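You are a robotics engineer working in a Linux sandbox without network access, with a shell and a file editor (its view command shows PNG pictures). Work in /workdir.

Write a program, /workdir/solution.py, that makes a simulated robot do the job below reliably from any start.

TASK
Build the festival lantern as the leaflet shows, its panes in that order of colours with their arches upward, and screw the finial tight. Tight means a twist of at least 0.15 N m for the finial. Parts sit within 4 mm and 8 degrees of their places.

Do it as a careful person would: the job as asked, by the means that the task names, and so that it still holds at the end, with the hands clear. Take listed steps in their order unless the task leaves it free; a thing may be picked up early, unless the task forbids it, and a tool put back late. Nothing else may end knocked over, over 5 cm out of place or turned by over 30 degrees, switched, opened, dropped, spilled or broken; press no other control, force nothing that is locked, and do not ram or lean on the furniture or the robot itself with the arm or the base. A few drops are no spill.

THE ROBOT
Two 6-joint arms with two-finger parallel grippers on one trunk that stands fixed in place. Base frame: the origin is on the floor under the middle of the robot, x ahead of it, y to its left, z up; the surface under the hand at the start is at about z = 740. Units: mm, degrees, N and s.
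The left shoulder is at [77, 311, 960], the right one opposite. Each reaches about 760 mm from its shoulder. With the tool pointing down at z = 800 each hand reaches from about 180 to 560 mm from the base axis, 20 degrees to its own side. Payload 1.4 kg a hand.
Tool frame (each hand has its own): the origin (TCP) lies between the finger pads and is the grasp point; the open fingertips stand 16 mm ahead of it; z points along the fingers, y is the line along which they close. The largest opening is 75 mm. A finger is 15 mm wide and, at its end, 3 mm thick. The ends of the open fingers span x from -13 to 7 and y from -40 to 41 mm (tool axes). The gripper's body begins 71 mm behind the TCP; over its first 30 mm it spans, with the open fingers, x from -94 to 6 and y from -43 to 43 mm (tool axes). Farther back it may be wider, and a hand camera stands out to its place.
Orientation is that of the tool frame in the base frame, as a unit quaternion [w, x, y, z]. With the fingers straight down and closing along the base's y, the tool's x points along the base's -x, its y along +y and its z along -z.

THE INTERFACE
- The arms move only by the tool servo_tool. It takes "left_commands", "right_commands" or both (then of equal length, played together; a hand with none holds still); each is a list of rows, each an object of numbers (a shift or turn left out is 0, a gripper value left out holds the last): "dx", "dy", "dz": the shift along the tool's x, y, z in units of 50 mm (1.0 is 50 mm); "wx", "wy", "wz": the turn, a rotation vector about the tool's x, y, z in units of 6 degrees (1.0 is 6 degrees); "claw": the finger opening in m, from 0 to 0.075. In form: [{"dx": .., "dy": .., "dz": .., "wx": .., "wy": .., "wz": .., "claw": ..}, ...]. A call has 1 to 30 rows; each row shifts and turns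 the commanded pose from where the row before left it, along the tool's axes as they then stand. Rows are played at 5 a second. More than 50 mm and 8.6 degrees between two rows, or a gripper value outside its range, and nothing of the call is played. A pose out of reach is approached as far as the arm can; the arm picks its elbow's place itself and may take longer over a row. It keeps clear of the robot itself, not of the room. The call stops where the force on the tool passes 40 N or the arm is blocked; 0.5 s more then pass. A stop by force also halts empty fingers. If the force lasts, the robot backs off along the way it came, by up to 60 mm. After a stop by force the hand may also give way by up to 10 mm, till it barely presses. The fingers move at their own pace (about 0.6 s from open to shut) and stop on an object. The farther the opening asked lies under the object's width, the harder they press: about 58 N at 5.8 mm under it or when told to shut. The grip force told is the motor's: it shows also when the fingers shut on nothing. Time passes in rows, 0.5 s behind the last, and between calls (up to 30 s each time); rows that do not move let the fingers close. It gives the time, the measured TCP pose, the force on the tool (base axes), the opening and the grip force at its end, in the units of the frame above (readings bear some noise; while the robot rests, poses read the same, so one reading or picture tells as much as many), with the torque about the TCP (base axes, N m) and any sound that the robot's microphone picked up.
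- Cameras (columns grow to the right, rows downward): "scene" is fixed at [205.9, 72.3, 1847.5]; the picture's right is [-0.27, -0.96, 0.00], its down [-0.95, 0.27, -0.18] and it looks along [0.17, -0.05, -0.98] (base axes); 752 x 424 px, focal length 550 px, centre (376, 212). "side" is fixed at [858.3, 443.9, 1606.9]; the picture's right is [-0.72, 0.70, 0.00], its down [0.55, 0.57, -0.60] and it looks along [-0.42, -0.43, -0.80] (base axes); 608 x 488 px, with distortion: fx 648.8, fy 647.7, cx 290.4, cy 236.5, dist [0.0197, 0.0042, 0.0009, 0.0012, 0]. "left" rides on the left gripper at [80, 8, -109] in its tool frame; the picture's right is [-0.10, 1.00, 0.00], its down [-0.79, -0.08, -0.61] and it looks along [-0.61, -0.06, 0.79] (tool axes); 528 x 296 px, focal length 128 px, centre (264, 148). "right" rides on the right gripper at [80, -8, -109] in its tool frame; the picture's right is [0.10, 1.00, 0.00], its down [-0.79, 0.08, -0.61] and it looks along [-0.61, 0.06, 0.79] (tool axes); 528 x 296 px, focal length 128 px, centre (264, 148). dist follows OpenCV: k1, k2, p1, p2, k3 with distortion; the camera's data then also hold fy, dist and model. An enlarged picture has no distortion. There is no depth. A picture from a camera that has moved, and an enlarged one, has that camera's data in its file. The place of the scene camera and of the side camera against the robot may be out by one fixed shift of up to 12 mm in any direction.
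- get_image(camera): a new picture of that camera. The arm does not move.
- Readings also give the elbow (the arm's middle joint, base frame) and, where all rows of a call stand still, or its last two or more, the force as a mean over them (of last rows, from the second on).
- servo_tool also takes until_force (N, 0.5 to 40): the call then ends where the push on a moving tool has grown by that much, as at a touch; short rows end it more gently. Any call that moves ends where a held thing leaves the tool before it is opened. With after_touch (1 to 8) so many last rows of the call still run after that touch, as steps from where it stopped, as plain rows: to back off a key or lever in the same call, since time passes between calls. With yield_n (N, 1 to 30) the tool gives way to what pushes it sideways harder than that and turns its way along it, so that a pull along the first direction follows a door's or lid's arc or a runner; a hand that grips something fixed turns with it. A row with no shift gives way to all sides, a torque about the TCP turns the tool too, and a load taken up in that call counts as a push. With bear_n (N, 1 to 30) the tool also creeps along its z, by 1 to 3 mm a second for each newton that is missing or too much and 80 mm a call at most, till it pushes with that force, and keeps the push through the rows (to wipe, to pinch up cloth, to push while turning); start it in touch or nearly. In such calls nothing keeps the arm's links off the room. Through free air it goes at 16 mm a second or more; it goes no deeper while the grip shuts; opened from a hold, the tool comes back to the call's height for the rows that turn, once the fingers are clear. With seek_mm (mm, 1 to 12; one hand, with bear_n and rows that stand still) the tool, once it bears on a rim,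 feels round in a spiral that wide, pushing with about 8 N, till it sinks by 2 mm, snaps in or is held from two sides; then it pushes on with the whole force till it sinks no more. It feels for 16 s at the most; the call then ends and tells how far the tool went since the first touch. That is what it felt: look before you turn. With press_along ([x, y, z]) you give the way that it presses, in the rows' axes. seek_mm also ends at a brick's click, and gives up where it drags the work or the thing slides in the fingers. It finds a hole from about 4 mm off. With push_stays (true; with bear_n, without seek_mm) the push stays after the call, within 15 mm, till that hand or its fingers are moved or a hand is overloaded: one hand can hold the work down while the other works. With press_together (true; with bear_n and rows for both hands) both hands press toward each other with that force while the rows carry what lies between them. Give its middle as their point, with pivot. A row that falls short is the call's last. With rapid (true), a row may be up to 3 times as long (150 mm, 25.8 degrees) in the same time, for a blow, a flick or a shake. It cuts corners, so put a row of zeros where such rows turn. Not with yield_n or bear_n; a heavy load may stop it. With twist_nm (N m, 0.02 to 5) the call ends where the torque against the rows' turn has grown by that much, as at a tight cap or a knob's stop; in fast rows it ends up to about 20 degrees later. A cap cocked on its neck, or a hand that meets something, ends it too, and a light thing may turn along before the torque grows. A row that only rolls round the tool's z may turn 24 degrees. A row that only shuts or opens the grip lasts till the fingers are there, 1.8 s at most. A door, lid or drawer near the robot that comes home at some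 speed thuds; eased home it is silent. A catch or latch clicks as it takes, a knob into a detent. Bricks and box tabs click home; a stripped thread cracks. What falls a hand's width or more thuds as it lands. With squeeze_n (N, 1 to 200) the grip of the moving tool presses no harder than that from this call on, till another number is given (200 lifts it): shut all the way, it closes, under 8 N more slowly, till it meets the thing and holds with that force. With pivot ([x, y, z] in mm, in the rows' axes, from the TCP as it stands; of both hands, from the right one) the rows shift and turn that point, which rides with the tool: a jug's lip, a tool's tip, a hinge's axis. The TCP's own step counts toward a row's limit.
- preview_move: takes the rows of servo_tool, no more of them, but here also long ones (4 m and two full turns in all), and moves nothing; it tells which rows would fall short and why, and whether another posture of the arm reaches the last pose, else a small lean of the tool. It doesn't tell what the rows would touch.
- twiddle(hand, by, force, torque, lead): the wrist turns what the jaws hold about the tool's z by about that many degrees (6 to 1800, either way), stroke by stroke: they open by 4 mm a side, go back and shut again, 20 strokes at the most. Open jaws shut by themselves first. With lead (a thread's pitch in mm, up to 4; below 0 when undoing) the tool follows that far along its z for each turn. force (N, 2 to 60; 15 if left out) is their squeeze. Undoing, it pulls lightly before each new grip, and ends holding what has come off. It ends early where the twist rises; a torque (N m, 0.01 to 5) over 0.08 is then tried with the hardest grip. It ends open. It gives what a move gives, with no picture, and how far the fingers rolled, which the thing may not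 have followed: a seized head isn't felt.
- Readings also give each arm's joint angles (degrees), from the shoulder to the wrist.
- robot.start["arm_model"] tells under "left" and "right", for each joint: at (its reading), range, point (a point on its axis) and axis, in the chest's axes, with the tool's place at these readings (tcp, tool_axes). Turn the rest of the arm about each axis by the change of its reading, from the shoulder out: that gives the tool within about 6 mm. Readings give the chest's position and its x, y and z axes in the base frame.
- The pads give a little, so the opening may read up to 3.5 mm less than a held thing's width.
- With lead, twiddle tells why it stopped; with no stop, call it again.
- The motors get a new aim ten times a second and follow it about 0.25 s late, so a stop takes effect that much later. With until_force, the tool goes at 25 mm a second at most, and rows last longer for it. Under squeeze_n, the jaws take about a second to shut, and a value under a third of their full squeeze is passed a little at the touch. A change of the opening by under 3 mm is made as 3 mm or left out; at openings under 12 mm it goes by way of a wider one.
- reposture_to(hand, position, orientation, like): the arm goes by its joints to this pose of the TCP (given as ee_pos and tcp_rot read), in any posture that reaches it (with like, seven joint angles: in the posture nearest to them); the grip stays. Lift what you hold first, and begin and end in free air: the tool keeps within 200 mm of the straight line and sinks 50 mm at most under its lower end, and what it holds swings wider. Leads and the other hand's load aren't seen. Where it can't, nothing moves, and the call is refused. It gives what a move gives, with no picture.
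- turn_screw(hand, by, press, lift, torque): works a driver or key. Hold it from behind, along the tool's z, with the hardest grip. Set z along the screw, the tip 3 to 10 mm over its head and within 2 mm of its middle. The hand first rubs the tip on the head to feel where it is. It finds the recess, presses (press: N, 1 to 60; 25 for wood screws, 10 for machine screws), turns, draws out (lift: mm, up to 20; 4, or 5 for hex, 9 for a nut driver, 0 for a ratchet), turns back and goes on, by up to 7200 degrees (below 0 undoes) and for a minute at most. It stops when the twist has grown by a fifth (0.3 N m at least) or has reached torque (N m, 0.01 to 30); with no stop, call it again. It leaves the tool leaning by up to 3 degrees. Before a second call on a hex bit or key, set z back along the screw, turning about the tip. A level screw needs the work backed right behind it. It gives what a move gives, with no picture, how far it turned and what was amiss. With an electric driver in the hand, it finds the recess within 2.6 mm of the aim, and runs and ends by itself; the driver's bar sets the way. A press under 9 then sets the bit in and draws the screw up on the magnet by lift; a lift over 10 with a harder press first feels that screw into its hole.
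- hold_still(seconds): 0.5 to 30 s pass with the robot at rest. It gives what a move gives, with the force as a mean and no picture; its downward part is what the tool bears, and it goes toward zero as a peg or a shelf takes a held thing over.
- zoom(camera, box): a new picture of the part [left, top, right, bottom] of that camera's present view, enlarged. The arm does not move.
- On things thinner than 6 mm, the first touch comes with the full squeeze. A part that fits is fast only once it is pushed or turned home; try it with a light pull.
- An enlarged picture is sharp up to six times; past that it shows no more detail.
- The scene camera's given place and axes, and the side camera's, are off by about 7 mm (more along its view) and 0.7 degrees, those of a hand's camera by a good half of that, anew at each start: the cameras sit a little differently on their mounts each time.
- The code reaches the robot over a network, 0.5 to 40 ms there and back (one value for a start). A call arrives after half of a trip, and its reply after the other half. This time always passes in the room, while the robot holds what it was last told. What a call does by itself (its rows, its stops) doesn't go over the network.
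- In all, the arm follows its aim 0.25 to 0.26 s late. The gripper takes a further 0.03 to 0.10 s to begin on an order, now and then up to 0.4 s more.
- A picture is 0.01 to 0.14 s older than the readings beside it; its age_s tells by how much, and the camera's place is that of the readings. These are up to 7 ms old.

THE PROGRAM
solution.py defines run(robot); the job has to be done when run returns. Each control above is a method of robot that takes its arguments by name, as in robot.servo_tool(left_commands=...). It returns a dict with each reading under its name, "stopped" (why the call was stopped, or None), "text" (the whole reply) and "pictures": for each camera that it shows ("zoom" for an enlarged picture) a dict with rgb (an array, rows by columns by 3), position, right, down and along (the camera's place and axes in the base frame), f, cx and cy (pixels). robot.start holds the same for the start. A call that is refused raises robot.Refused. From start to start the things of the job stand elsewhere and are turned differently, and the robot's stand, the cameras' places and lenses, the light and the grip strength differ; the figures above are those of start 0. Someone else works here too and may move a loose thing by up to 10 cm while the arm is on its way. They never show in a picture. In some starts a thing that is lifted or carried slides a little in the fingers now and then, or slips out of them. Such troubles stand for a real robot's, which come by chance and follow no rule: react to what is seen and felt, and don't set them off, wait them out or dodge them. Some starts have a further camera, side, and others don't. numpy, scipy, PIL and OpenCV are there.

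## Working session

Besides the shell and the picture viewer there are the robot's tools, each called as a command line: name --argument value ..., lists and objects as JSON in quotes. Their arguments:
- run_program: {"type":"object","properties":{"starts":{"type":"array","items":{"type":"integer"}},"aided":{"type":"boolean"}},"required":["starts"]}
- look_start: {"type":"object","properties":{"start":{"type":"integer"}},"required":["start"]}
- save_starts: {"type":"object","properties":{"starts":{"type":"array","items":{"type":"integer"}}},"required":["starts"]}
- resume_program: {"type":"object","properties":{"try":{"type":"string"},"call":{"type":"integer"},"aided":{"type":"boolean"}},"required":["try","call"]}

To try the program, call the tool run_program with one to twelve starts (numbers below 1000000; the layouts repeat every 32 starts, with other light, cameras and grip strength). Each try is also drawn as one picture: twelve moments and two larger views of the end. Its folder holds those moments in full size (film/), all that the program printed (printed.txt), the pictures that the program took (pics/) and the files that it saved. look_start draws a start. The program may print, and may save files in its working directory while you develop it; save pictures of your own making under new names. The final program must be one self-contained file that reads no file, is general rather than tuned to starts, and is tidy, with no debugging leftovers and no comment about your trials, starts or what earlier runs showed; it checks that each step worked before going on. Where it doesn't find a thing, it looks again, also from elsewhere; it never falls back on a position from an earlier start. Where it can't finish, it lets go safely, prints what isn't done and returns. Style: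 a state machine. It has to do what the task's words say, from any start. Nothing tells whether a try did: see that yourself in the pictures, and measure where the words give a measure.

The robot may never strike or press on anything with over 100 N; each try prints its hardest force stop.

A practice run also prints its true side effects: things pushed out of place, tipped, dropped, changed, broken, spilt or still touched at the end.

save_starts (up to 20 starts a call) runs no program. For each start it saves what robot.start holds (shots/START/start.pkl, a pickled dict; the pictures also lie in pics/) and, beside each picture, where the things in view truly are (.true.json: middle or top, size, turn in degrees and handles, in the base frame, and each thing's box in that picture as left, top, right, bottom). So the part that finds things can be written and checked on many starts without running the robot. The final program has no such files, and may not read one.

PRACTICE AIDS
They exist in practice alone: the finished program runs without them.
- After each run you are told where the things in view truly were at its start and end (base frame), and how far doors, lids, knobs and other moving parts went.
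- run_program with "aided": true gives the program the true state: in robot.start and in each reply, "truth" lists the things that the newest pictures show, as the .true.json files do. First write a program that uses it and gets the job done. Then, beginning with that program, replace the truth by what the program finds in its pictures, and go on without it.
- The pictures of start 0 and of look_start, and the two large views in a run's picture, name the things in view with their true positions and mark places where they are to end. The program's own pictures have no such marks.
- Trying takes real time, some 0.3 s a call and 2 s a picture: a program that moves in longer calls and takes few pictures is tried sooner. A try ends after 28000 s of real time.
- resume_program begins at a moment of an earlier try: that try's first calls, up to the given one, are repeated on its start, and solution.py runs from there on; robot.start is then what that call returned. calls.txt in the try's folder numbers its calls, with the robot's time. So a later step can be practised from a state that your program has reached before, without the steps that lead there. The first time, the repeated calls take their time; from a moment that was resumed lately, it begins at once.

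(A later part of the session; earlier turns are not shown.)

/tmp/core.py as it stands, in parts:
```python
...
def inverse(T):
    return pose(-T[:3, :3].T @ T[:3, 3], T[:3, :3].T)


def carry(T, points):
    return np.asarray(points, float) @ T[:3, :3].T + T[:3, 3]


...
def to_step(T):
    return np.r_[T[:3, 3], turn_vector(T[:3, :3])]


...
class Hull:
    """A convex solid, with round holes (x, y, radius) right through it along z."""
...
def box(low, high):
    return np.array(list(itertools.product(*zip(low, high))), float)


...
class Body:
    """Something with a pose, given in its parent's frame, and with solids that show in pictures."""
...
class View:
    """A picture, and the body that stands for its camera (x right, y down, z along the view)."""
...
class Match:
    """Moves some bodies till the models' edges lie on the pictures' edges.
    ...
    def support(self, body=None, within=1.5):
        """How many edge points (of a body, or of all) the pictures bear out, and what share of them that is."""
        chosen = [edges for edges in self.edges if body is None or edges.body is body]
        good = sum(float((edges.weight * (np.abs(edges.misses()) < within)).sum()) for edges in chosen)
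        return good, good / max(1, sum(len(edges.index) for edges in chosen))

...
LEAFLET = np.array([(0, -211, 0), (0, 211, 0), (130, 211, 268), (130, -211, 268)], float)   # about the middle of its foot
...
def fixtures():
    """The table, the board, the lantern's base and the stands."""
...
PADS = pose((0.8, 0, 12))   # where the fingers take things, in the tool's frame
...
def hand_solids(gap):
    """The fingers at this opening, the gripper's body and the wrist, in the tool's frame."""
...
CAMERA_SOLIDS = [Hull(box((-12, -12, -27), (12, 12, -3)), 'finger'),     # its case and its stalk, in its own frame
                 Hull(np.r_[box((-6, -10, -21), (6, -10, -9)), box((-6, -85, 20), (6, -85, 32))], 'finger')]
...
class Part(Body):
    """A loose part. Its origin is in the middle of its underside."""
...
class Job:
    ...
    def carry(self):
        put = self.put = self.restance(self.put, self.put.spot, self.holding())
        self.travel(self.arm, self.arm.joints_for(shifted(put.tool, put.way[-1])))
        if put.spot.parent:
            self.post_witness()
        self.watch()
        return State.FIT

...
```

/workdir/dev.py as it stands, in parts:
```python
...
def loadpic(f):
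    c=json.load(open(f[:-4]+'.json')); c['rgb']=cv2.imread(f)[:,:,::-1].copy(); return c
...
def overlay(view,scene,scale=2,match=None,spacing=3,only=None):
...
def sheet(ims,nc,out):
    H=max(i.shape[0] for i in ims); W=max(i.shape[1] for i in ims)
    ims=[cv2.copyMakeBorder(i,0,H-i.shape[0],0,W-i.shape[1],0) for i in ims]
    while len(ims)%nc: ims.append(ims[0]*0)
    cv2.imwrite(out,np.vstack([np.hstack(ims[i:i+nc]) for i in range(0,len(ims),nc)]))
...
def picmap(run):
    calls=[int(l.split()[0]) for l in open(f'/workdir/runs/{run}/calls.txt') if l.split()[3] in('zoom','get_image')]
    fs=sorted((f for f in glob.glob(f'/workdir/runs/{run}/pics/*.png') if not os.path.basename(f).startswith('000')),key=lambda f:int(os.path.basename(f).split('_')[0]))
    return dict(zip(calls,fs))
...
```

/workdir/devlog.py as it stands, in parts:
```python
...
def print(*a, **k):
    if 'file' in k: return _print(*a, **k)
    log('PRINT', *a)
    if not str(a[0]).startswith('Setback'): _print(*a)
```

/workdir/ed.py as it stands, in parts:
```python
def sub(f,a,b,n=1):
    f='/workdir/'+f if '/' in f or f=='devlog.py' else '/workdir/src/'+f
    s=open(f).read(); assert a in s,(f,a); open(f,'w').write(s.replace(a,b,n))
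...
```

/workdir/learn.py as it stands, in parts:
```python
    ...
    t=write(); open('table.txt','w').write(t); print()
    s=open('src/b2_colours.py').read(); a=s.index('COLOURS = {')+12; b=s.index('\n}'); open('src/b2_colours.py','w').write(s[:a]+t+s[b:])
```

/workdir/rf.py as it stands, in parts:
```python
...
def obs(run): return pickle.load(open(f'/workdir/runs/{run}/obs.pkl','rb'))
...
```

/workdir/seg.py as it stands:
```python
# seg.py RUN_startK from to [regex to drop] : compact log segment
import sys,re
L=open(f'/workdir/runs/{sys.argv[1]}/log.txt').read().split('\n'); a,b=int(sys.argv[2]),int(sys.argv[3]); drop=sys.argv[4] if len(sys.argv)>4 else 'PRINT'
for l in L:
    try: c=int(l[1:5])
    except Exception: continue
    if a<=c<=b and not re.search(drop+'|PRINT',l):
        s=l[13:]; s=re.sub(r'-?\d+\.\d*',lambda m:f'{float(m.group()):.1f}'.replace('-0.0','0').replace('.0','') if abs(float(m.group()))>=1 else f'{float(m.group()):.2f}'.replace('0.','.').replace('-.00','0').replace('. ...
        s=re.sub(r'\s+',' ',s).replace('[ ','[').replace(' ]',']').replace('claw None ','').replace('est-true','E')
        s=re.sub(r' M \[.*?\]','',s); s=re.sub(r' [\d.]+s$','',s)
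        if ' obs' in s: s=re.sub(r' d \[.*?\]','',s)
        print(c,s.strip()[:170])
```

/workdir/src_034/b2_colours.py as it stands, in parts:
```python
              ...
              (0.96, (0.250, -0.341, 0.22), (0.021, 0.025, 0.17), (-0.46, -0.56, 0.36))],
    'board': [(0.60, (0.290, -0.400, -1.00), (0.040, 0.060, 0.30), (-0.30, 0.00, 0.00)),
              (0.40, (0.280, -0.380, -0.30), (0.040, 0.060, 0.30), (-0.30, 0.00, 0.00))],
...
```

View /workdir/v/a.png

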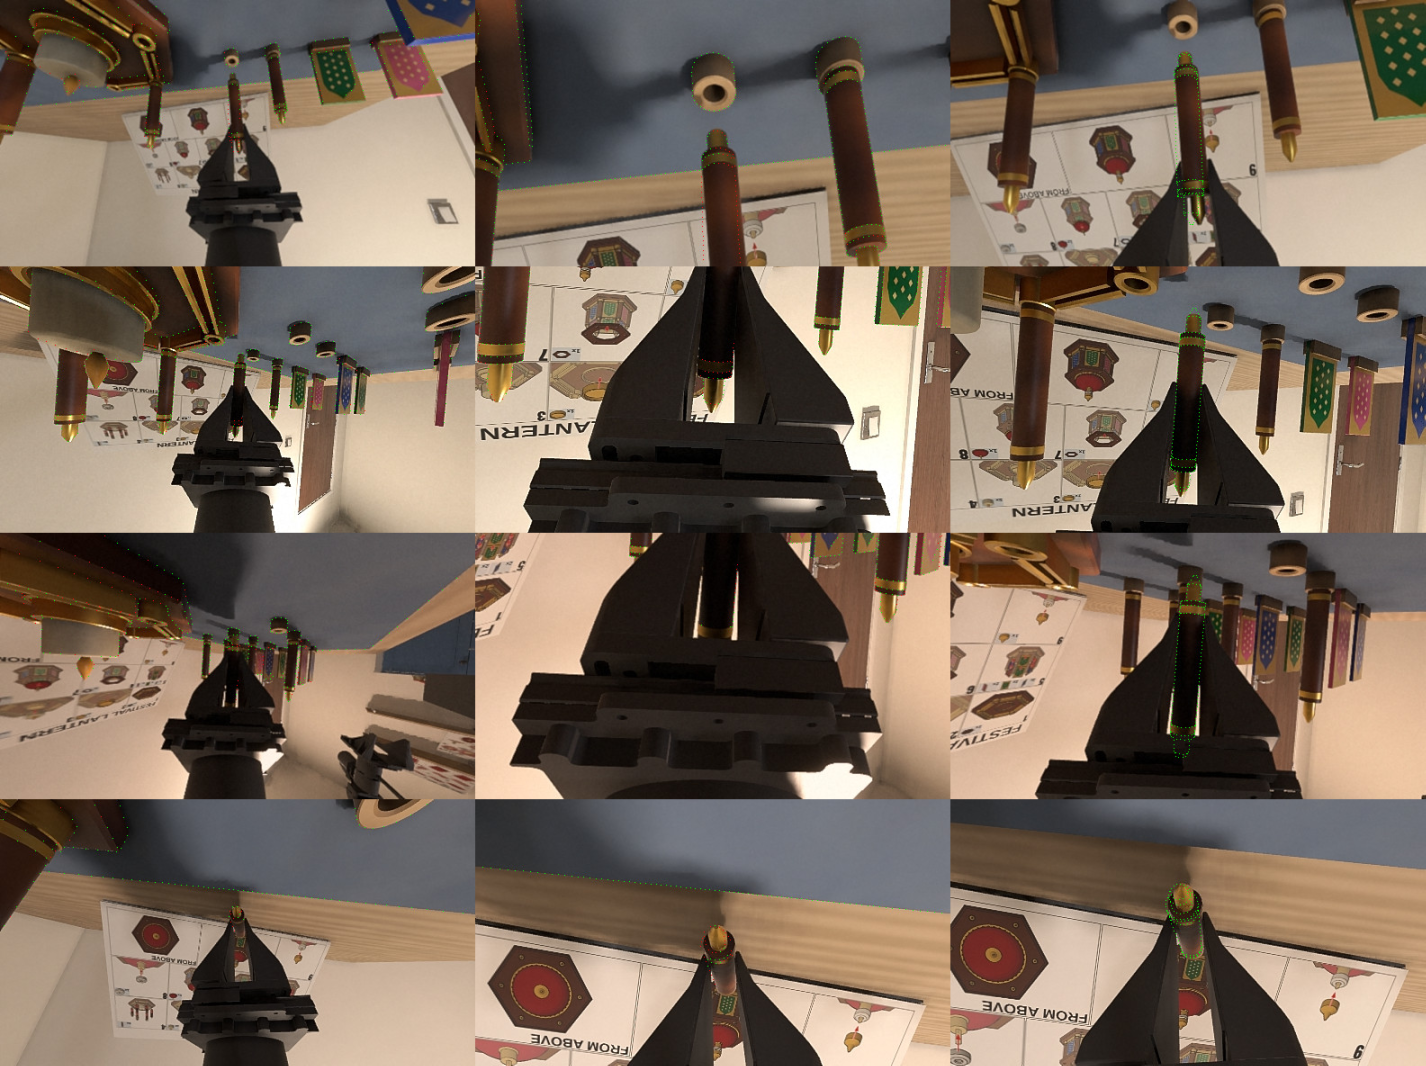

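```bash
cd /workdir && for s in 64 65 66 67 68 69 70 71 72 73 74 75; do echo -n "$s: "; grep -B1 "STATE carry pillar" runs/043_start$s/log.txt | grep -E "pillar \[" | sed -E 's/.*est-true \[([^]]*)\].*moved \[([^]]*)\] sup (.*)/E[\1] \3/' | sed -E 's/([0-9]\.[0-9])[0-9]/\1/g; s/ +/ /g' | head -7 | tr '\n' '|'; echo; done | cut -c1-260; python3 seg.py 043_start66 0 40 'play' | cut -c1-120 | head -30
```

```text
64: E[-0.6 -0.0 0.4] 63/0.6|[ 268 352.2] FIND find_in_hand True pillar [-99.7 200.4 30.3] ax[-0.4 -0.5] | est-true [-0.2 -0.0 -0.6] tilt 0 z1.0 perched False moved 0.3 0s|E[-0.1 -0.8 -0.5] 73/0.7|E[-0.7 -1.0 -0.4] 71/0.7|E[-0.2 -0.5 -0.3 ] 86/0.7|E[-0.7 -0.5 -
65: [ 159 204.4] FIND find_in_hand True pillar [-100.7 144.3 31.3] ax[-0.3 -0.3] | est-true [-0.0 0.0 0.3] tilt 0 z1.0 perched False moved 0.4 0s|E[-0.9 0.0 -0.5] 83/0.9|E[-0.6 -0.3 0.1] 86/0.9|E[-0.3 -0.1 0.1 ] 80/0.8|[ 372 436.1] FIND find_in_hand True pilla
66: [ 571 697.5] FIND find_in_hand True pillar [-29.9 94. 121.4 ] ax[-1.1 -1.2 ] | est-true [-0.0 -0.1 -3.5] tilt 1 z-1.0 perched False moved 0.3 0s|[ 605 738.0] FIND find_in_hand True pillar [-126.5 -228. 32.8] ax[ 0.2 57.2] | est-true [-0.3 -1.0 2.7] tilt 90
67: E[ 0.8 0.0 -0.3 ] 85/0.7|E[-0.7 -0.1 -0.1] 97/0.8|E[ 0.3 0.0 -0.0] 95/0.8|E[-0.6 -0.3 0.1] 100/0.9|E[-0.6 0.2 0.0] 101/0.9|E[ 0.2 0.3 -0.8] 101/0.9|E[-0.3 0.0 0.2] 64/0.7|
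68: E[-0.1 0.2 0.1] 90/0.8|E[ 0.0 -0.1 0.4] 82/0.7|E[-0.2 -0.1 -0.5] 75/0.8|[ 313 363.2] FIND find_in_hand True pillar [-25.2 199.1 31.2] ax[-0.8 0.3] | est-true [-0.0 -0.5 -0.7] tilt 0 z1.0 perched False moved 0.6 0s|E[ 0.4 -0.1 -0.5] 99/0.8|E[-0.7 -0.2 0.0] 
69: E[ 0.5 0.1 -0.5] 86/0.8|E[-0.3 0.3 -0.5] 77/0.8|E[ 4.5 -0.4 0.5] 69/0.8|E[ 0.0 -0.0 0.3] 102/0.8|[ 473 580.7] FIND find_in_hand True pillar [-33.7 96.1 30.7] ax[-31.8 47.6 ] | est-true [-1.1 1.1 1.7] tilt 90 z0.0 perched False moved 4.1 0s|E[-0.4 -0.9 1.8 
70: [ 166 194.0] FIND find_in_hand True pillar [-100.2 145.1 30.8] ax[0.1 0.1] | est-true [-0.0 0.3 -0.1] tilt 0 z1.0 perched False moved 0.4 0s|E[-0.3 0.2 -0.6] 59/0.6|E[-0.3 0.1 -0.4] 80/0.9|E[-0.4 0.3 0.2] 75/0.8|E[ 0.0 -0.0 -0.6 ] 88/0.8|E[-0.2 0.4 0.3] 10
71: E[ 0.5 -0.1 0.0] 78/0.7|E[-0.4 -0.2 -0.4] 98/0.8|[ 279 310.3] FIND find_in_hand True pillar [-26.5 144.1 31.3] ax[0.4 0.3] | est-true [-0.2 -0.5 0.3] tilt 0 z1.0 perched False moved 0.7 0s|E[-0.5 0.0 0.0] 68/0.7|E[-0.4 0.3 -0.3] 87/0.7|E[ 0.3 -0.4 -0.0] 89
72: E[-0.3 0.5 0.3] 94/0.7|E[ 0.0 -0.1 -0.2 ] 75/0.7|E[-0.3 -0.8 -0.4] 84/0.7|E[ 0.0 -0.3 -4.5] 25/0.6|E[-0.7 -1.0 -0.3 ] 98/0.9|E[4.4 0.7 0.7] 100/0.7|E[-0.9 -0.5 0.2] 111/0.9|
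73: E[ 0.7 -0.3 -0.7] 89/0.9|E[ 0.7 -0.4 -0.4 ] 94/0.9|E[-0.0 -0.1 -0.1] 82/0.7|E[-0.6 0.2 -0.3] 67/0.7|E[ 0.4 -0.1 0.0] 89/0.7|E[-0.1 0.1 0.5] 66/0.7|
74: E[ 0.1 0.8 -0.2] 80/0.7|E[ 0.1 0.1 -0.6] 79/0.7|E[-0.2 0.2 -0.1] 76/0.8|E[-0.6 0.2 -0.2] 80/0.8|E[-0.3 0.5 -0.2] 77/0.7|E[-0.3 -0.2 -0.3] 78/0.6|
75: [ 231 281.8] FIND find_in_hand True pillar [-98.9 146.7 32.3] ax[-0.7 -0.8] | est-true [ 0.3 -0.0 -0.6] tilt 1 z1.0 perched False moved 0.2 0s|E[-0.2 -0.7 -0.1] 89/0.8|E[ 0.0 -0.3 -0.2 ] 85/0.7|E[-0.1 0.1 -0.5 ] 78/0.7|E[ 0.3 -0.7 -0.2] 97/0.8|E[-0.1 0.1 0
0 MODE /workdir/runs/043_start66 66 {0: .50, 1: .50, 2: .60}
0 STATE survey sb0 rt0
10 FIND find_part True dome [16.1 -438.2 -2.8] ax[-.13 -5.8] | E [.02 -.68 1] tilt 7 z.99 perched True moved 443
10 FIND find_part True ring [-10 -267.4 .04] ax[.03 .05] | E [-.04 -.40 .04] tilt 0 z1 perched False moved 267.6
10 FIND find_part True candle [-212.7 62.9 -3.5] ax[-15.7 -.12] | E [.16 -.12 .48] tilt 17 z.96 perched True moved 228.7
10 FIND find_part True holder [-136.2 74.7 0] ax[.01 0] | E [-.22 -.25 -.10] tilt 0 z1 perched False moved 155.4
10 FIND find_part True bead [-124.3 -88.4 0] ax[.01 0] z1 perched False moved 152.5
10 FIND find_part True finial [-217.6 -199.2 3.7] ax[-12.4 -55.9] z0 perched False moved 309.3
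10 [453.7 -72.7 764.4] [('pink', [-100, 272, 0]), ('blue', [-100, 352, 0]), ('blue', [-25, 272, 0]), ('green', [-25, 352
10 STATE choose sb0 rt73
10 STATE plan holder sb0 rt73
10 STATE examine holder sb0 rt73
13 obs1 l tcp [-108.2 274.2 217.1] sup 590/.88
16 obs2 l tcp [-107.8 270.7 218.8] sup 1049/.88
19 obs3 l tcp [-78.1 208.3 185.1] sup 952/.83
22 obs4 l tcp [-90.8 271 179] sup 1001/.87
26 obs5 r tcp [-94 -117.5 210] sup 478/.85
29 obs6 r tcp [-92.9 -116.7 211] sup 973/.91
32 obs7 r tcp [-62.5 -44.9 180.5] sup 895/.92
35 obs8 r tcp [-82.6 -117.5 173.1] sup 974/.89
40 obs9 l tcp [-167.5 72.4 120.1] sup 461/.88
```

```bash
cd /workdir && grep -E "^\[ *(1087|1092|1110|1227|1228) " runs/043_start66/log.txt | cut -c14-170; grep -E "pillar \[" runs/043_start66/log.txt | grep -E "\[ *(16[0-6]|52[0-9]|6[0-9][0-9]|12[0-9][0-9]) " | sed -E 's/^\[ *([0-9]+).*pillar \[([^]]*)\].*est-true \[([^]]*)\].*moved \[([^]]*)\] sup (.*)/\1 [\2] E[\3] m[\4] \5/' | sed -E 's/([0-9]\.[0-9])[0-9]/\1/g; s/ +/ /g' | grep -v FIND | head -40; python3 - <<'E'
import cv2
a=cv2.imread('/workdir/runs/043_start66/o193.jpg'); b=cv2.imread('/workdir/runs/043_start66/f1093_in_hand_pillar.jpg')
import numpy as np
cv2.imwrite('/workdir/v/a.png',np.hstack([cv2.resize(a[60:296,200:340],None,fx=3.5,fy=3.5,interpolation=cv2.INTER_CUBIC),cv2.resize(b[60:296,200:340],None,fx=3.5,fy=3.5,interpolation=cv2.INTER_CUBIC)]))
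E
```

```text
  obs192 l tcp [ 45.85 144.84  78.94] d [ 0.32 -0.01 -0.35 -0.01 -0.06  0.  ] sup 909/0.83 0.5s
       pillar [ 49.99 145.01  -0.  ] ax[-0.21 -0.07] | est-true [-0.2  -0.05 -0.  ] tilt 0 moved [ 0.    0.02 -0.    0.04  0.07  0.  ] sup 119/0.82
  obs193 l tcp [ 48.4  143.25 110.17] d [0.22 0.08 0.53 0.06 0.09 0.02] sup 661/0.80 0.4s
       pillar [ 53.03 144.63  30.49] ax[-2.01 -0.79] | est-true [ 0.17 -2.11 -0.55] tilt 1 moved [ 2.36  1.41 -0.18  0.82 -1.9  -0.08] sup 33/0.30
  obs194 l tcp [ 79.28 157.06 135.04] d [-2.06 -0.68  1.27  0.55 -0.29  0.44] sup 483/0.80 0.4s
  obs224 l tcp [ 46.83 198.83 109.19] d [ 0.    0.63  0.16 -0.12  0.04 -0.17] sup 569/0.76 0.4s
       pillar [ 52.69 199.96  31.48] ax[-2.31 -0.62] | est-true [ 0.55 -2.62 -0.57] tilt 2 moved [ 2.42  1.4  -0.32  0.82 -2.01 -0.07] sup 40/0.36
   FIND find_in_hand False pillar [ 52.69 199.96  31.48] ax[-2.31 -0.62] | est-true [ 0.55 -2.62 -0.57] tilt 2 z1.00 perched False moved 0.0 0s
 SETBACK fetch the pillar is not to be seen in the hand
 PRINT Setback: the pillar is not to be seen in the hand
 STATE recover pillar sb1 rt3122
 STATE plan pillar sb1 rt3122
    take l at [ 50. 200.  -0.] tilt40 w14.4 c1.0 q[ 24.  38.  97.   8. 105.  20.] | put l at [-57.  34.  16.] tilt38 w14.4 c0.7 q[44. 36. 95. 12. 91.  4.]
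 STATE carry pillar sb1 rt3122
160 [-99.9 145.0 0.0] E[-0.2 -0.1 0.0] m[ 0.0 -0.0 -0. -0.0 -0.1 -0. ] 110/0.9
165 [-99.0 145.6 31.2] E[-0.5 -0.0 0.2] m[ 0.8 -0.5 0.5 -0.1 -0.7 0.0] 91/0.8
[ 166 214.7] SABOTAGE pillar [ 7.6 49.1 76.4] ax[-0.1 0.0] | est-true [-0.5 1.2 -1.5] tilt 1
522 [-100.0 200.1 0.0] E[-0.1 -0.1 0.0] m[-0.0 0.0 0.0 0.0 -0.0 -0. ] 108/0.8
527 [-99.3 201.1 32.6] E[ 0.2 0.4 -0.3] m[ 0.6 -0.6 0.7 -0.0 -0.4 0.0] 87/0.7
[ 528 635.9] SABOTAGE pillar [-33.8 94.4 78.2] ax[-0.2 -0.3 ] | est-true [-1.1 1.1 0.2] tilt 1
604 [-126.3 -227.9 30.1] E[-0.3 -0.9 1.7] m[-2.1 -1.0 0.1 -0.4 0.2 -0.0] 102/0.8
614 [ 3.2 -63.4 46.2] E[-0.1 -1.1 0.1 ] m[ 5.5 0.1 0.2 0.0 -4.3 -0.0] 146/0.7
620 [ 1.4 -64.7 31.2] E[0.3 0.0 0.2] m[ 0.1 0.0 -0.1 -0. 0.0 0. ] 158/0.8
624 [ -0.2 -64.8 30.5] E[ 0.7 0.0 -0.4] m[-0.0 -0.0 -0. -0.0 0.0 -0. ] 163/0.8
628 [ 0.6 -64.9 31.7] E[ 0.7 -0.0 -0.2] m[-0.0 0.0 -0. -0. -0.0 0. ] 158/0.8
632 [ -0.0 -65.3 30.7] E[ 0.0 -0.4 -0.2] m[ 0.0 -0.0 -0.0 -0.0 -0.0 0. ] 166/0.8
636 [ 0.4 -65.7 23.9] E[ 0.6 0.2 -0.0] m[-0.2 0.0 -0.0 0.0 0.3 0. ] 147/0.8
640 [ 0.5 -65.8 16.0] E[-0.1 0.2 0.0] m[-0.4 -0.0 0.1 -0.0 0.3 0. ] 127/0.8
643 [ 0.5 -65.9 16.0] E[-0.1 0.2 0.0] m[ 0.1 0.0 0.0 0.0 -0.1 0. ] 175/0.7
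648 [ 0.7 -65.9 16.0] E[0.7 0.1 0.0] m[ 0.4 0.0 0.0 -0.0 0.1 -0. ] 214/0.8
651 [ 0.5 -66.0 16.0] E[ 0.6 -0.0 0.0] m[ 0.1 -0. 0.0 -0.0 0.1 0. ] 211/0.8
655 [-24.9 145.0 0. ] E[-0.0 -0.2 0. ] m[ 0.0 0.0 0. 0.3 -0.1 -0. ] 88/0.9
658 [-24.9 145.0 0.0] E[-0.0 -0.1 0.0] m[ 0.0 0.0 0.0 -0.0 0.0 0. ] 95/0.8
661 [-24.9 145.0 0.0] E[-0.1 -0.1 0.0] m[-0.0 0.0 -0. 0.0 -0.0 -0. ] 101/0.8
664 [-25.0 145.0 0.0] E[-0.1 -0.2 0.0] m[-0.0 -0.0 -0.0 0.1 -0.0 -0. ] 110/0.9
669 [-25.1 146.3 30.8] E[ 0.3 -0.0 -0.1] m[ 0.4 -0.7 -0.5 -0.3 -0.3 0.0] 97/0.8
678 [57.0 30.4 47.8] E[-0.2 -0.3 -0.1] m[-1.2 -0.2 0.5 -0.0 0.8 0.0] 149/0.9
682 [56.5 34.0 31.5] E[-0.2 -0.0 0.5] m[-0.2 0.0 0.1 0.0 0.0 0.0] 135/0.8
686 [57.1 34.4 31.2] E[0.4 0.2 0.2] m[ 0.0 -0.0 0.0 0.0 -0.0 0.0] 129/0.8
690 [57. 34.3 30.5] E[0.2 0.2 0.5] m[-0.0 0. 0.0 -0. -0.0 -0. ] 127/0.8
694 [57.7 33.7 30.9 ] E[-0.0 -0.4 -0.1 ] m[-0.0 0.0 -0.0 0.0 -0.0 0. ] 130/0.8
698 [57.5 32.8 24.3] E[-0.0 -0.1 0.3] m[-0. -0.0 0.2 -0. 0.1 0. ] 113/0.7
1200 [-0.1 66.0 16.0] E[-0.0 -0.6 0.0] m[-0.0 0.1 -0.0 0.6 -0.1 0. ] 183/0.7
1205 [ 0. 66.3 15.9] E[-0.3 0.1 -0.0] m[ 0.2 0.3 -0.1 -0.0 -0.3 0.0] 218/0.8
1208 [-0.2 66.0 16.0] E[-0.3 0.0 0.0] m[-0.0 0.1 -0.0 -0.0 -0.1 -0. ] 216/0.8
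1213 [ 49.9 200.0 -0.0] E[-0.3 0.0 -0.0] m[-0.0 0.0 -0.0 0. -0.3 0. ] 78/0.8
1216 [ 49.9 200.0 -0.0] E[-0.3 0.0 -0.0] m[-0. 0. -0. 0.0 -0.0 0. ] 104/0.8
1219 [ 49.9 200.0 -0.0] E[-0.4 0.0 -0.0] m[-0.0 -0.0 -0.0 0.0 -0.0 -0. ] 125/0.8
1222 [ 49.9 200.0 -0.0] E[-0.4 0. -0.0] m[-0.0 -0.0 -0.0 -0.0 0.0 -0. ] 127/0.8
1227 [ 52.6 199.9 31.4] E[ 0.5 -2.6 -0.5] m[ 2.4 1.4 -0.3 0.8 -2.0 -0.0] 40/0.3
1237 [-59.3 36.7 48.6] E[-1.4 -1.7 -0.3] m[-1.8 1. 0.8 0.5 1.2 -0.0] 115/0.6
1243 [-56.8 33.7 28.7] E[-0.8 -1.4 -0.2] m[ 0.0 0.4 0.2 0.2 -0.0 -0.0] 96/0.5
1249 [-55.6 33.5 30.8] E[-0.7 -0.8 -0.1] m[-0.0 0.2 0.1 0.0 -0.0 -0.0] 102/0.6
1253 [-55.4 33.4 30.9] E[-0.6 -0.8 -0.0] m[ 0.1 0.0 -0.1 -0.0 -0.1 -0.0] 103/0.6
```

View /workdir/v/a.png

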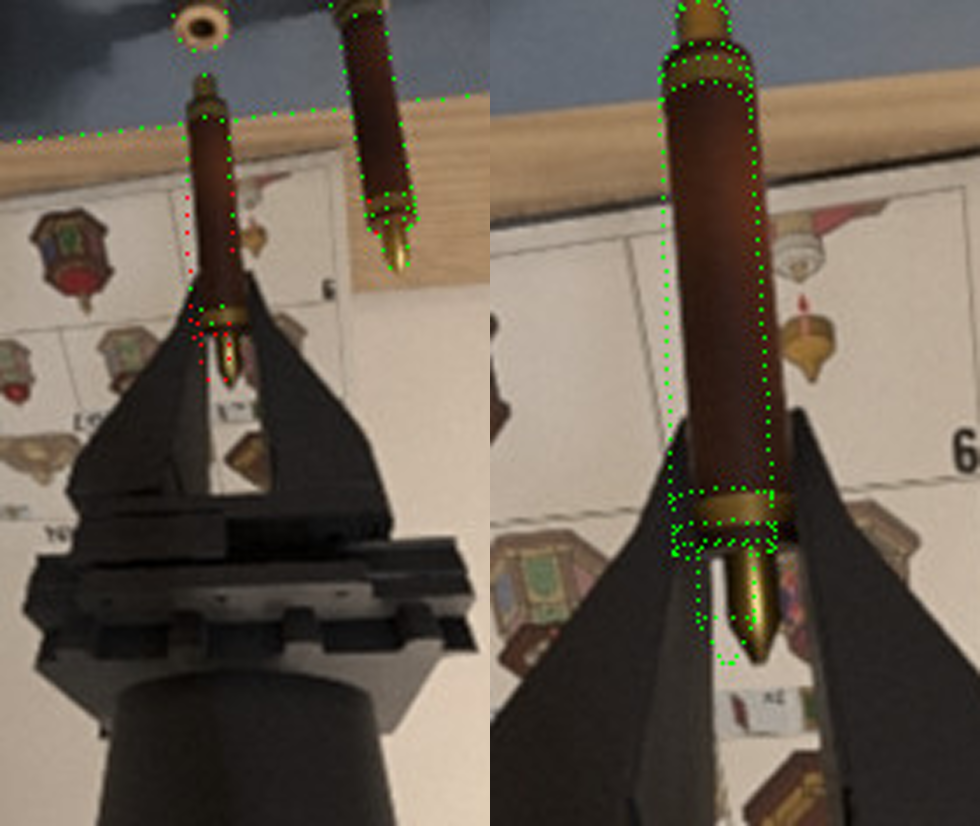

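```bash
cd /workdir && export OMP_NUM_THREADS=1 && grep -E " take " runs/043_start66/log.txt | cut -c1-60; python3 - <<'E'
from rf import *
for s in range(64,76):
    O=obs(f'043_start{s}'); r=''
    for side in('left','right'):
        o=[q for q in O if q['side']==side]; m0,m1=o[0]['mount'],o[-1]['mount']; r+=f' {side} {to_step(inverse(m0)@m1).round(1)}'
    print(s,r)
E
python3 seg.py 043_start66 45 75 'play' | cut -c1-150 | head; ls runs/043_start66/pics | head -30 | tr '\n' ' '
```

```text
[  43   70.0]    take r at [-136.   75.    1.] tilt0 w46 c6.
[ 107  139.1]    take r at [-212.   63.   -3.] tilt8 w38 c1.
[ 150  174.2]    take r at [-100.  145.    0.] tilt30 w14.4 
[ 511  595.3]    take r at [-100.  200.    0.] tilt30 w14.4 
[ 553  669.1]    take r at [-32.  93. 101.] tilt68 w14.4 c0.
[ 587  719.3]    take r at [-129. -228.    8.] tilt20 w14.4 
[ 651  770.2]    take r at [-25. 145.   0.] tilt40 w14.4 c0.
[ 713  830.0]    take l at [-25. 200.   0.] tilt40 w14.4 c0.
[1078 1265.0]    take l at [ 50. 145.   0.] tilt40 w14.4 c1.
[1093 1286.6]    take l at [ 50. 145.  -0.] tilt40 w14.4 c1.
[1113 1318.9]    take r at [ 42. 126.   9.] tilt36 w14.4 c2.
[1146 1381.8]    take r at [-173. -428.   -0.] tilt22 w14.4 
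[1208 1431.5]    take l at [ 50. 200.   0.] tilt40 w14.4 c1.
[1228 1459.5]    take l at [ 50. 200.  -0.] tilt40 w14.4 c1.
64  left [-0.1 -1.5  0.3  0.1 -0.1 -0. ] right [-1.3 -4.7  4.8  0.2 -0.2 -0. ]
65  left [ 2.9  0.8  1.2  0.1 -0.  -0.1] right [ 0.9 -2.8 -1.   0.2 -0.3 -0.1]
66  left [ 2.8 -1.7 -0.7  0.   0.1 -0. ] right [ 0.3 -0.9  0.2  0.   0.   0. ]
67  left [-2.7 -1.7  2.5  0.   0.   0.1] right [-0.3 -0.7  4.6  0.  -0.1 -0.1]
68  left [-1.9 -2.2 -1.1  0.1 -0.1 -0. ] right [-2.   1.2  0.6  0.   0.   0.1]
69  left [-0.1 -1.  -0.1  0.  -0.   0. ] right [-1.2  0.6 -1.5  0.1  0.   0.3]
70  left [ 0.6  0.1 -0.5  0.1  0.   0. ] right [ 1.1  1.  -1.8 -0.1  0.  -0. ]
71  left [-1.5  3.3  7.   0.1 -0.  -0.2] right [ 1.4 -3.5 -1.3  0.1  0.  -0. ]
72  left [ 2.2  0.9 -7.2  0.   0.3 -0.2] right [ 3.6  1.  -0.2 -0.   0.1  0. ]
73  left [-2.2  1.6  0.7 -0.  -0.   0. ] right [-2.7  0.1  0.6 -0.  -0.1 -0. ]
74  left [ 1.4 -2.1  5.   0.   0.1 -0.2] right [ 4.5  0.1  3.   0.   0.1 -0.1]
75  left [-2.6 -1.6  0.9  0.1 -0.1 -0.1] right [ 1.  -2.3 -0.3  0.1  0.1  0. ]
48 obs11 r tcp [-133.7 74.2 95] sup 459/.85
48 holder [-135.9 74.9 .50] ax[-.07 .25] | E [.05 -.07 .40] tilt 0 moved [-.22 .04 -.01 -.06 .04 -.49] sup 161/.87
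51 obs12 r tcp [-135.1 74.4 56.1] sup 495/.85
51 holder [-136 74.9 .50] ax[-.06 .21] | E [-.05 -.08 .40] tilt 0 moved [0 -.10 -.01 -.01 .04 0] sup 193/.86
54 obs13 r tcp [-135.4 74.2 22.2] sup 466/.80
54 holder [-135.8 74.8 .50] ax[-.05 .21] | E [.15 -.13 .40] tilt 0 moved [.07 .20 0 -.01 0 -.01] sup 204/.80
59 obs14 r tcp [-134.7 76.1 40.1] sup 502/.79
59 holder [-135.4 75.3 20] ax[.01 .28] | E [-.39 .39 .92] tilt 0 moved [.19 -.84 1.1 -.14 .04 0] sup 201/.68
59 STATE carry holder sb0 rt187
63 obs15 l tcp [-142.6 205.7 193.8] sup 921/.88
000_left.json 000_left.png 000_right.json 000_right.png 000_scene.json 000_scene.png 000_side.json 000_side.png 001_scene.json 001_scene.png 005_scene.json 005_scene.png 006_zoom.json 006_zoom.png 007_zoom.json 007_zoom.png 008_zoom.json 008_zoom.png 009_zoom.json 009_zoom.png 010_zoom.json 010_zoom.png 011_zoom.json 011_zoom.png 014_left.json 014_left.png 015_zoom.json 015_zoom.png 016_zoom.json 016_zoom.png 
```

```bash
cd /workdir && export OMP_NUM_THREADS=1 && cat > t_cal.py <<'E'
from rf import *
# t_cal.py RUN_startK.. : fingertip calibration pictures with the result drawn in
ims=[]
for run in sys.argv[1:]:
    O=obs(run); pm=picmap(run)
    for side in('left','right'):
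        o=[q for q in O if q['side']==side]; f=pm[o[0]['call']+1]
        t=Body('hand',hand_solids(round(o[1]['gap'])),o[0]['tool'].copy()); c=Body('cam',CAMERA_SOLIDS,o[-1]['mount'].copy(),t); v=View(loadpic(f),c,o[0]['bal'])
        tips=Body('fingertips',t.solids[2::3],parent=t); F=fixtures(); leaf=Body('leaflet', [Hull(np.r_[LEAFLET, LEAFLET * [0, 1, 0] + [150, 0, 0]], 'other')], o[0]['leaf'])
        sc=F+[leaf]+[Part(n,T.copy()) for n,T,_,_ in o[0]['parts']]+[t]
        m=Match([v],sc,{c:[.001]*6},[4],[tips],3.0); print(run,side,o[1]['gap'],np.round(m.support(),2))
        ims.append(overlay(v,sc,1,m,only=[tips]))
sheet(ims,2 if len(ims)<5 else 4,'v/a.png')
E
python3 t_cal.py 043_start{64,65,66,67,68,69,70,71,72,73,74,75} >/tmp/o; cat /tmp/o | paste - - ; python3 t_cal.py 043_start66 043_start64 >/dev/null
```

```text
043_start64 left 50.2 [17.    0.59]	043_start64 right 50.2 [49.48  0.92]
043_start65 left 50.0 [32.24  0.92]	043_start65 right 50.0 [83.6   0.84]
043_start66 left 50.2 [6. 1.]	043_start66 right 50.2 [13.    0.93]
043_start67 left 49.9 [59.11  0.9 ]	043_start67 right 49.9 [74.46  0.9 ]
043_start68 left 50.0 [9. 1.]	043_start68 right 50.0 [33.    0.94]
043_start69 left 49.9 [1. 1.]	043_start69 right 49.9 [108.96   0.96]
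043_start70 left 50.0 [70.97  0.9 ]	043_start70 right 50.0 [60.85  0.92]
043_start71 left 49.9 [52.68  0.84]	043_start71 right 49.9 [26.57  0.81]
043_start72 left 50.2 [91.26  0.96]	043_start72 right 50.2 [23.    0.92]
043_start73 left 50.0 [11.  1.]	043_start73 right 50.0 [13.    0.93]
043_start74 left 50.1 [69.    0.91]	043_start74 right 50.1 [57.63  0.93]
043_start75 left 50.0 [41.47  0.86]	043_start75 right 50.0 [20.    0.87]
```

View /workdir/v/a.png

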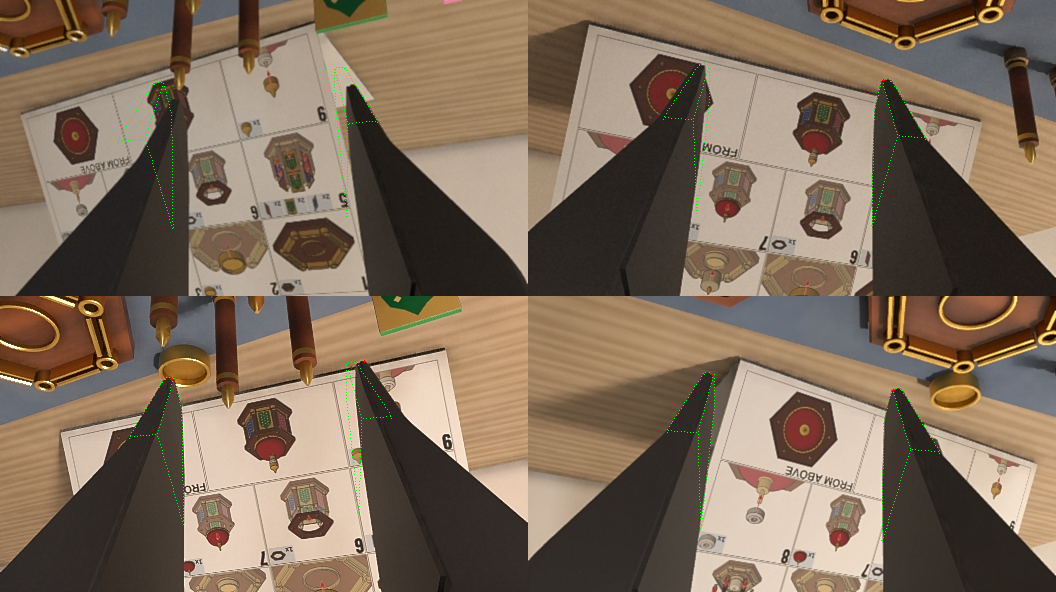

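```bash
cd /workdir && export OMP_NUM_THREADS=1 && cat > t_cal.py <<'E'
from rf import *
ims=[]
for run in sys.argv[1:]:
    O=obs(run); pm=picmap(run)
    for side in('left','right'):
        o=[q for q in O if q['side']==side]; f=pm[o[0]['call']+1]; r=f'{run[-7:]} {side[0]}'
        for mat in ('table','bead'):
          for searches in ([24,16,10,6,4],):
            t=Body('hand',hand_solids(round(o[1]['gap'])),o[0]['tool'].copy()); c=Body('cam',CAMERA_SOLIDS,o[0]['mount'].copy(),t); v=View(loadpic(f),c,o[0]['bal'])
            tips=Body('fingertips',t.solids[2::3],parent=t); back=Body('b',[Hull(box((-900,-900,100),(900,900,110)),mat)],parent=t)
            m=Match([v],[t,back],{c:[3.5, 3.5, 3.5, 0.35, 0.35, 0.35]},searches,[tips],3.0)
            pad=lambda T: carry(inverse(T),PADS[:3,3])
            r+=f' | {mat} {np.round(m.support(),2)} vs run {(o[-1]["mount"][:3,:3]@(pad(c.T)-pad(o[-1]["mount"]))).round(1)}'
            if mat=='table': ims.append(overlay(v,[t],1,m,only=[tips])[30:260,90:440])
        print(r)
sheet(ims,4,'v/a.png')
E
python3 t_cal.py 043_start{64,65,66,67,68,69,70,71,72,73,74,75}
```

```text
start64 l | table [40.18  0.26] vs run [ 3.6  1.7 -6. ] | bead [115.75   0.75] vs run [ 3.6  1.7 -5.9]
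start64 r | table [50.2   0.33] vs run [-0.  0.  0.] | bead [98.66  0.64] vs run [-0.   0.   0.1]
start65 l | table [36.84  0.26] vs run [-2.1 -1.1  4.1] | bead [104.48   0.7 ] vs run [ 1.4  0.7 -2.5]
start65 r | table [93.3   0.63] vs run [ 0.1 -0.  -0.2] | bead [55.05  0.38] vs run [-0.  -0.1 -0.1]
start66 l | table [32.11  0.22] vs run [-2.1  3.1  1.1] | bead [50.59  0.36] vs run [-2.6  3.5  6.4]
start66 r | table [30.15  0.2 ] vs run [ 1.5 -0.7 -2.4] | bead [117.3    0.78] vs run [ 1.5 -0.7 -2.7]
start67 l | table [56.21  0.38] vs run [ 0.   0.  -0.1] | bead [80.96  0.54] vs run [ 0.  0. -0.]
start67 r | table [63.29  0.42] vs run [ 0.   0.  -0.3] | bead [72.25  0.48] vs run [-0.   0.   0.1]
start68 l | table [19.99  0.14] vs run [-0.3 -0.4  6.1] | bead [123.98   0.86] vs run [-1.1 -0.5  2. ]
start68 r | table [57.67  0.39] vs run [ 0.3 -0.1 -0.2] | bead [106.81   0.72] vs run [ 0.2 -0.2 -0.7]
start69 l | table [35.09  0.22] vs run [ 4.  -0.3 -8.1] | bead [117.47   0.74] vs run [ 3.9 -0.2 -9.1]
start69 r | table [93.47  0.64] vs run [ 0.   0.  -0.1] | bead [43.12  0.3 ] vs run [0.  0.  0.2]
start70 l | table [56.89  0.39] vs run [ 0.1 -0.  -0.1] | bead [90.72  0.62] vs run [ 0.1  0.  -0. ]
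start70 r | table [53.7   0.37] vs run [ 0.1  0.  -0.4] | bead [85.42  0.59] vs run [ 0.1 -0.1 -0.3]
start71 l | table [72.51  0.48] vs run [-0.   0.   0.1] | bead [81.53  0.53] vs run [-0.   0.  -0.1]
start71 r | table [41.21  0.28] vs run [ 0.1 -0.  -0.1] | bead [106.32   0.72] vs run [ 0.2 -0.  -0.4]
start72 l | table [100.5    0.72] vs run [ 0.  -0.  -0.1] | bead [43.13  0.29] vs run [ 3.4  1.6 -6.2]
start72 r | table [45.26  0.31] vs run [-0.1  0.1  0.5] | bead [87.96  0.6 ] vs run [ 0.1 -0.  -0.1]
start73 l | table [22.72  0.16] vs run [ 2.1 -2.5  7.1] | bead [119.74   0.77] vs run [ 2.5 -0.4 -7.1]
start73 r | table [55.23  0.38] vs run [-2.   1.   3.6] | bead [91.53  0.63] vs run [-1.8  0.9  3.3]
start74 l | table [78.64  0.52] vs run [-0.  -0.   0.1] | bead [76.84  0.51] vs run [ 0.1 -0.1 -0.1]
start74 r | table [56.52  0.38] vs run [-0.  -0.   0.1] | bead [85.08  0.57] vs run [-0.1 -0.   0.3]
start75 l | table [56.5   0.38] vs run [ 0.1 -0.  -0.2] | bead [99.45  0.68] vs run [-0.  -0.   0.1]
start75 r | table [37.43  0.26] vs run [-0.4  0.2  0.8] | bead [93.95  0.64] vs run [-0.4  0.1  0.1]
```

View /workdir/v/a.png

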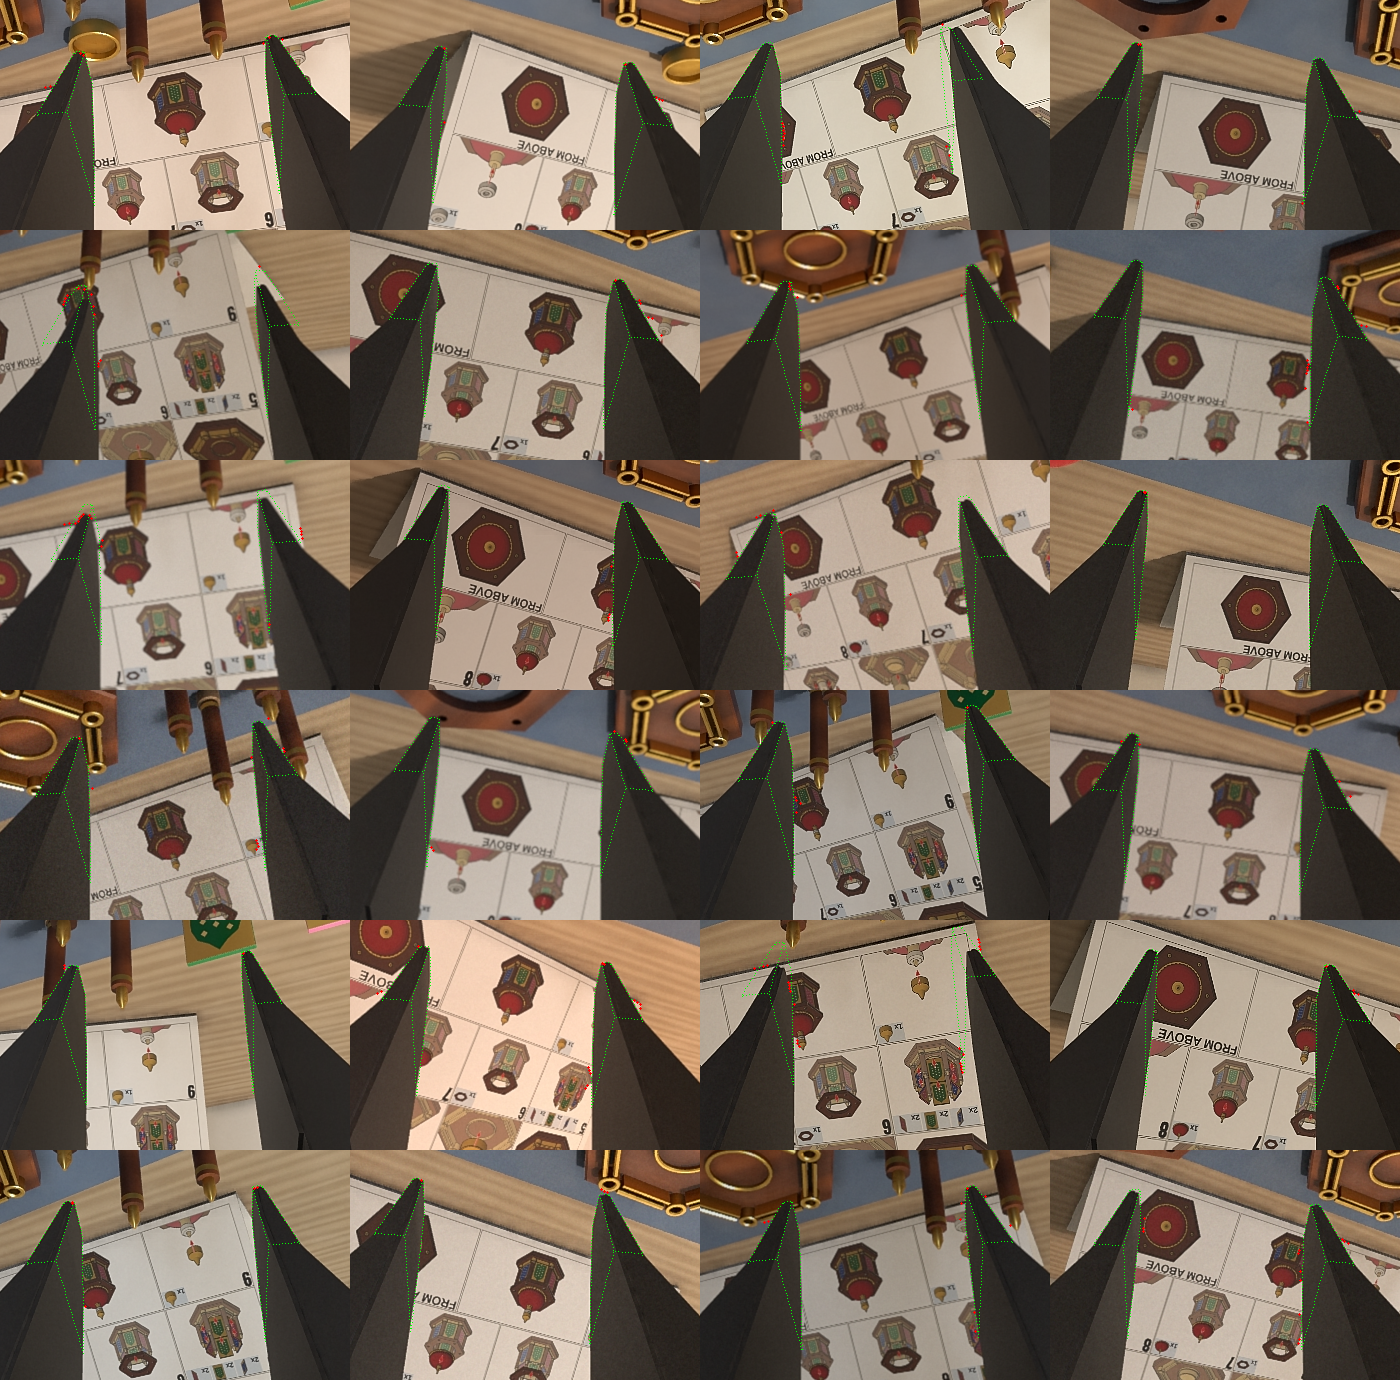

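```bash
cd /workdir && export OMP_NUM_THREADS=1 && cat ed.py && python3 - <<'E'
from ed import *
sub('b2_colours.py',"""    'board': [(0.60""","""    'backdrop': [(0.50, (0.250, -0.341, 0.22), (0.025, 0.030, 0.25), (-0.46, -0.56, 0.36)),     # the table or the leaflet
                 (0.50, (0.140, -0.195, 0.55), (0.030, 0.035, 0.22), (-0.40, -0.36, 0.14))],
    'board': [(0.60""")
E
sed -i "s/for mat in ('table','bead')/for mat in ('backdrop',)/; s/for searches in (\[24,16,10,6,4\],)/for searches in ([24,16,10,6,4],[40,28,18,10,6,4])/; s/if mat=='table'/if searches[0]==40/" t_cal.py; python3 t_cal.py 043_start{64,65,66,67,68,69,70,71,72,73,74,75} | sed 's/backdrop//g'
```

```text
def sub(f,a,b,n=1):
    f='/workdir/'+f if '/' in f or f=='devlog.py' else '/workdir/src/'+f
    s=open(f).read(); assert a in s,(f,a); open(f,'w').write(s.replace(a,b,n))
def cut(f,a,b,new):
    f='/workdir/'+f if '/' in f or f=='devlog.py' else '/workdir/src/'+f
    s=open(f).read(); i=s.index(a); j=s.index(b,i) if b else len(s); open(f,'w').write(s[:i]+new+s[j:])
start64 l |  [139.69   0.9 ] vs run [ 3.6  1.7 -6. ] |  [138.68   0.9 ] vs run [ 3.6  1.7 -6. ]
start64 r |  [126.89   0.83] vs run [0.  0.  0.1] |  [126.88   0.83] vs run [0.  0.  0.1]
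start65 l |  [126.11   0.84] vs run [ 1.4  0.7 -2.5] |  [126.1    0.84] vs run [ 1.4  0.7 -2.5]
start65 r |  [124.89   0.85] vs run [ 0.  -0.  -0.1] |  [124.91   0.85] vs run [ 0.  -0.  -0.1]
start66 l |  [125.39   0.88] vs run [-6.9  3.4  0.9] |  [125.4    0.88] vs run [-6.9  3.4  0.8]
start66 r |  [130.53   0.86] vs run [ 1.5 -0.7 -2.7] |  [130.52   0.86] vs run [ 1.5 -0.7 -2.7]
start67 l |  [114.52   0.77] vs run [ 0. -0. -0.] |  [114.51   0.77] vs run [ 0. -0. -0.]
start67 r |  [117.34   0.78] vs run [-0.   0.   0.1] |  [117.34   0.78] vs run [-0.   0.   0.1]
start68 l |  [141.     0.98] vs run [-1.2 -0.5  2.4] |  [141.01   0.98] vs run [-1.2 -0.5  2.4]
start68 r |  [131.31   0.89] vs run [ 0.2 -0.2 -0.7] |  [131.31   0.89] vs run [ 0.2 -0.2 -0.7]
start69 l |  [137.82   0.87] vs run [ 3.9 -0.2 -9.1] |  [137.81   0.87] vs run [ 3.9 -0.2 -9.1]
start69 r |  [114.31   0.78] vs run [-0.   0.   0.1] |  [114.29   0.78] vs run [-0.   0.   0.1]
start70 l |  [119.51   0.81] vs run [ 0.  -0.  -0.1] |  [119.33   0.81] vs run [ 0.  -0.  -0.1]
start70 r |  [120.55   0.84] vs run [ 0.  -0.  -0.2] |  [120.55   0.84] vs run [ 0.  -0.  -0.2]
start71 l |  [125.15   0.82] vs run [-0.  0.  0.] |  [125.21   0.82] vs run [-0.  0.  0.]
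start71 r |  [133.52   0.91] vs run [ 0.1  0.  -0.1] |  [133.55   0.91] vs run [ 0.1  0.  -0.1]
start72 l |  [127.5    0.91] vs run [-0.  -0.   0.1] |  [127.55   0.91] vs run [-0.  -0.   0.1]
start72 r |  [133.43   0.91] vs run [0.  0.  0.1] |  [133.44   0.91] vs run [0.  0.  0.1]
start73 l |  [138.92   0.9 ] vs run [ 2.5 -0.4 -7.1] |  [138.9   0.9] vs run [ 2.5 -0.4 -7.1]
start73 r |  [119.09   0.83] vs run [-1.8  0.9  3.4] |  [119.1    0.83] vs run [-1.8  0.9  3.4]
start74 l |  [143.46   0.94] vs run [-0.  0.  0.] |  [143.46   0.94] vs run [-0. -0.  0.]
start74 r |  [109.29   0.73] vs run [-0.1 -0.   0.2] |  [109.32   0.73] vs run [-0.1 -0.   0.2]
start75 l |  [127.29   0.87] vs run [ 0.  -0.   0.1] |  [127.38   0.87] vs run [ 0.  -0.   0.1]
start75 r |  [116.37   0.79] vs run [-0.4  0.1  0.2] |  [116.42   0.79] vs run [-0.4  0.1  0.2]
```

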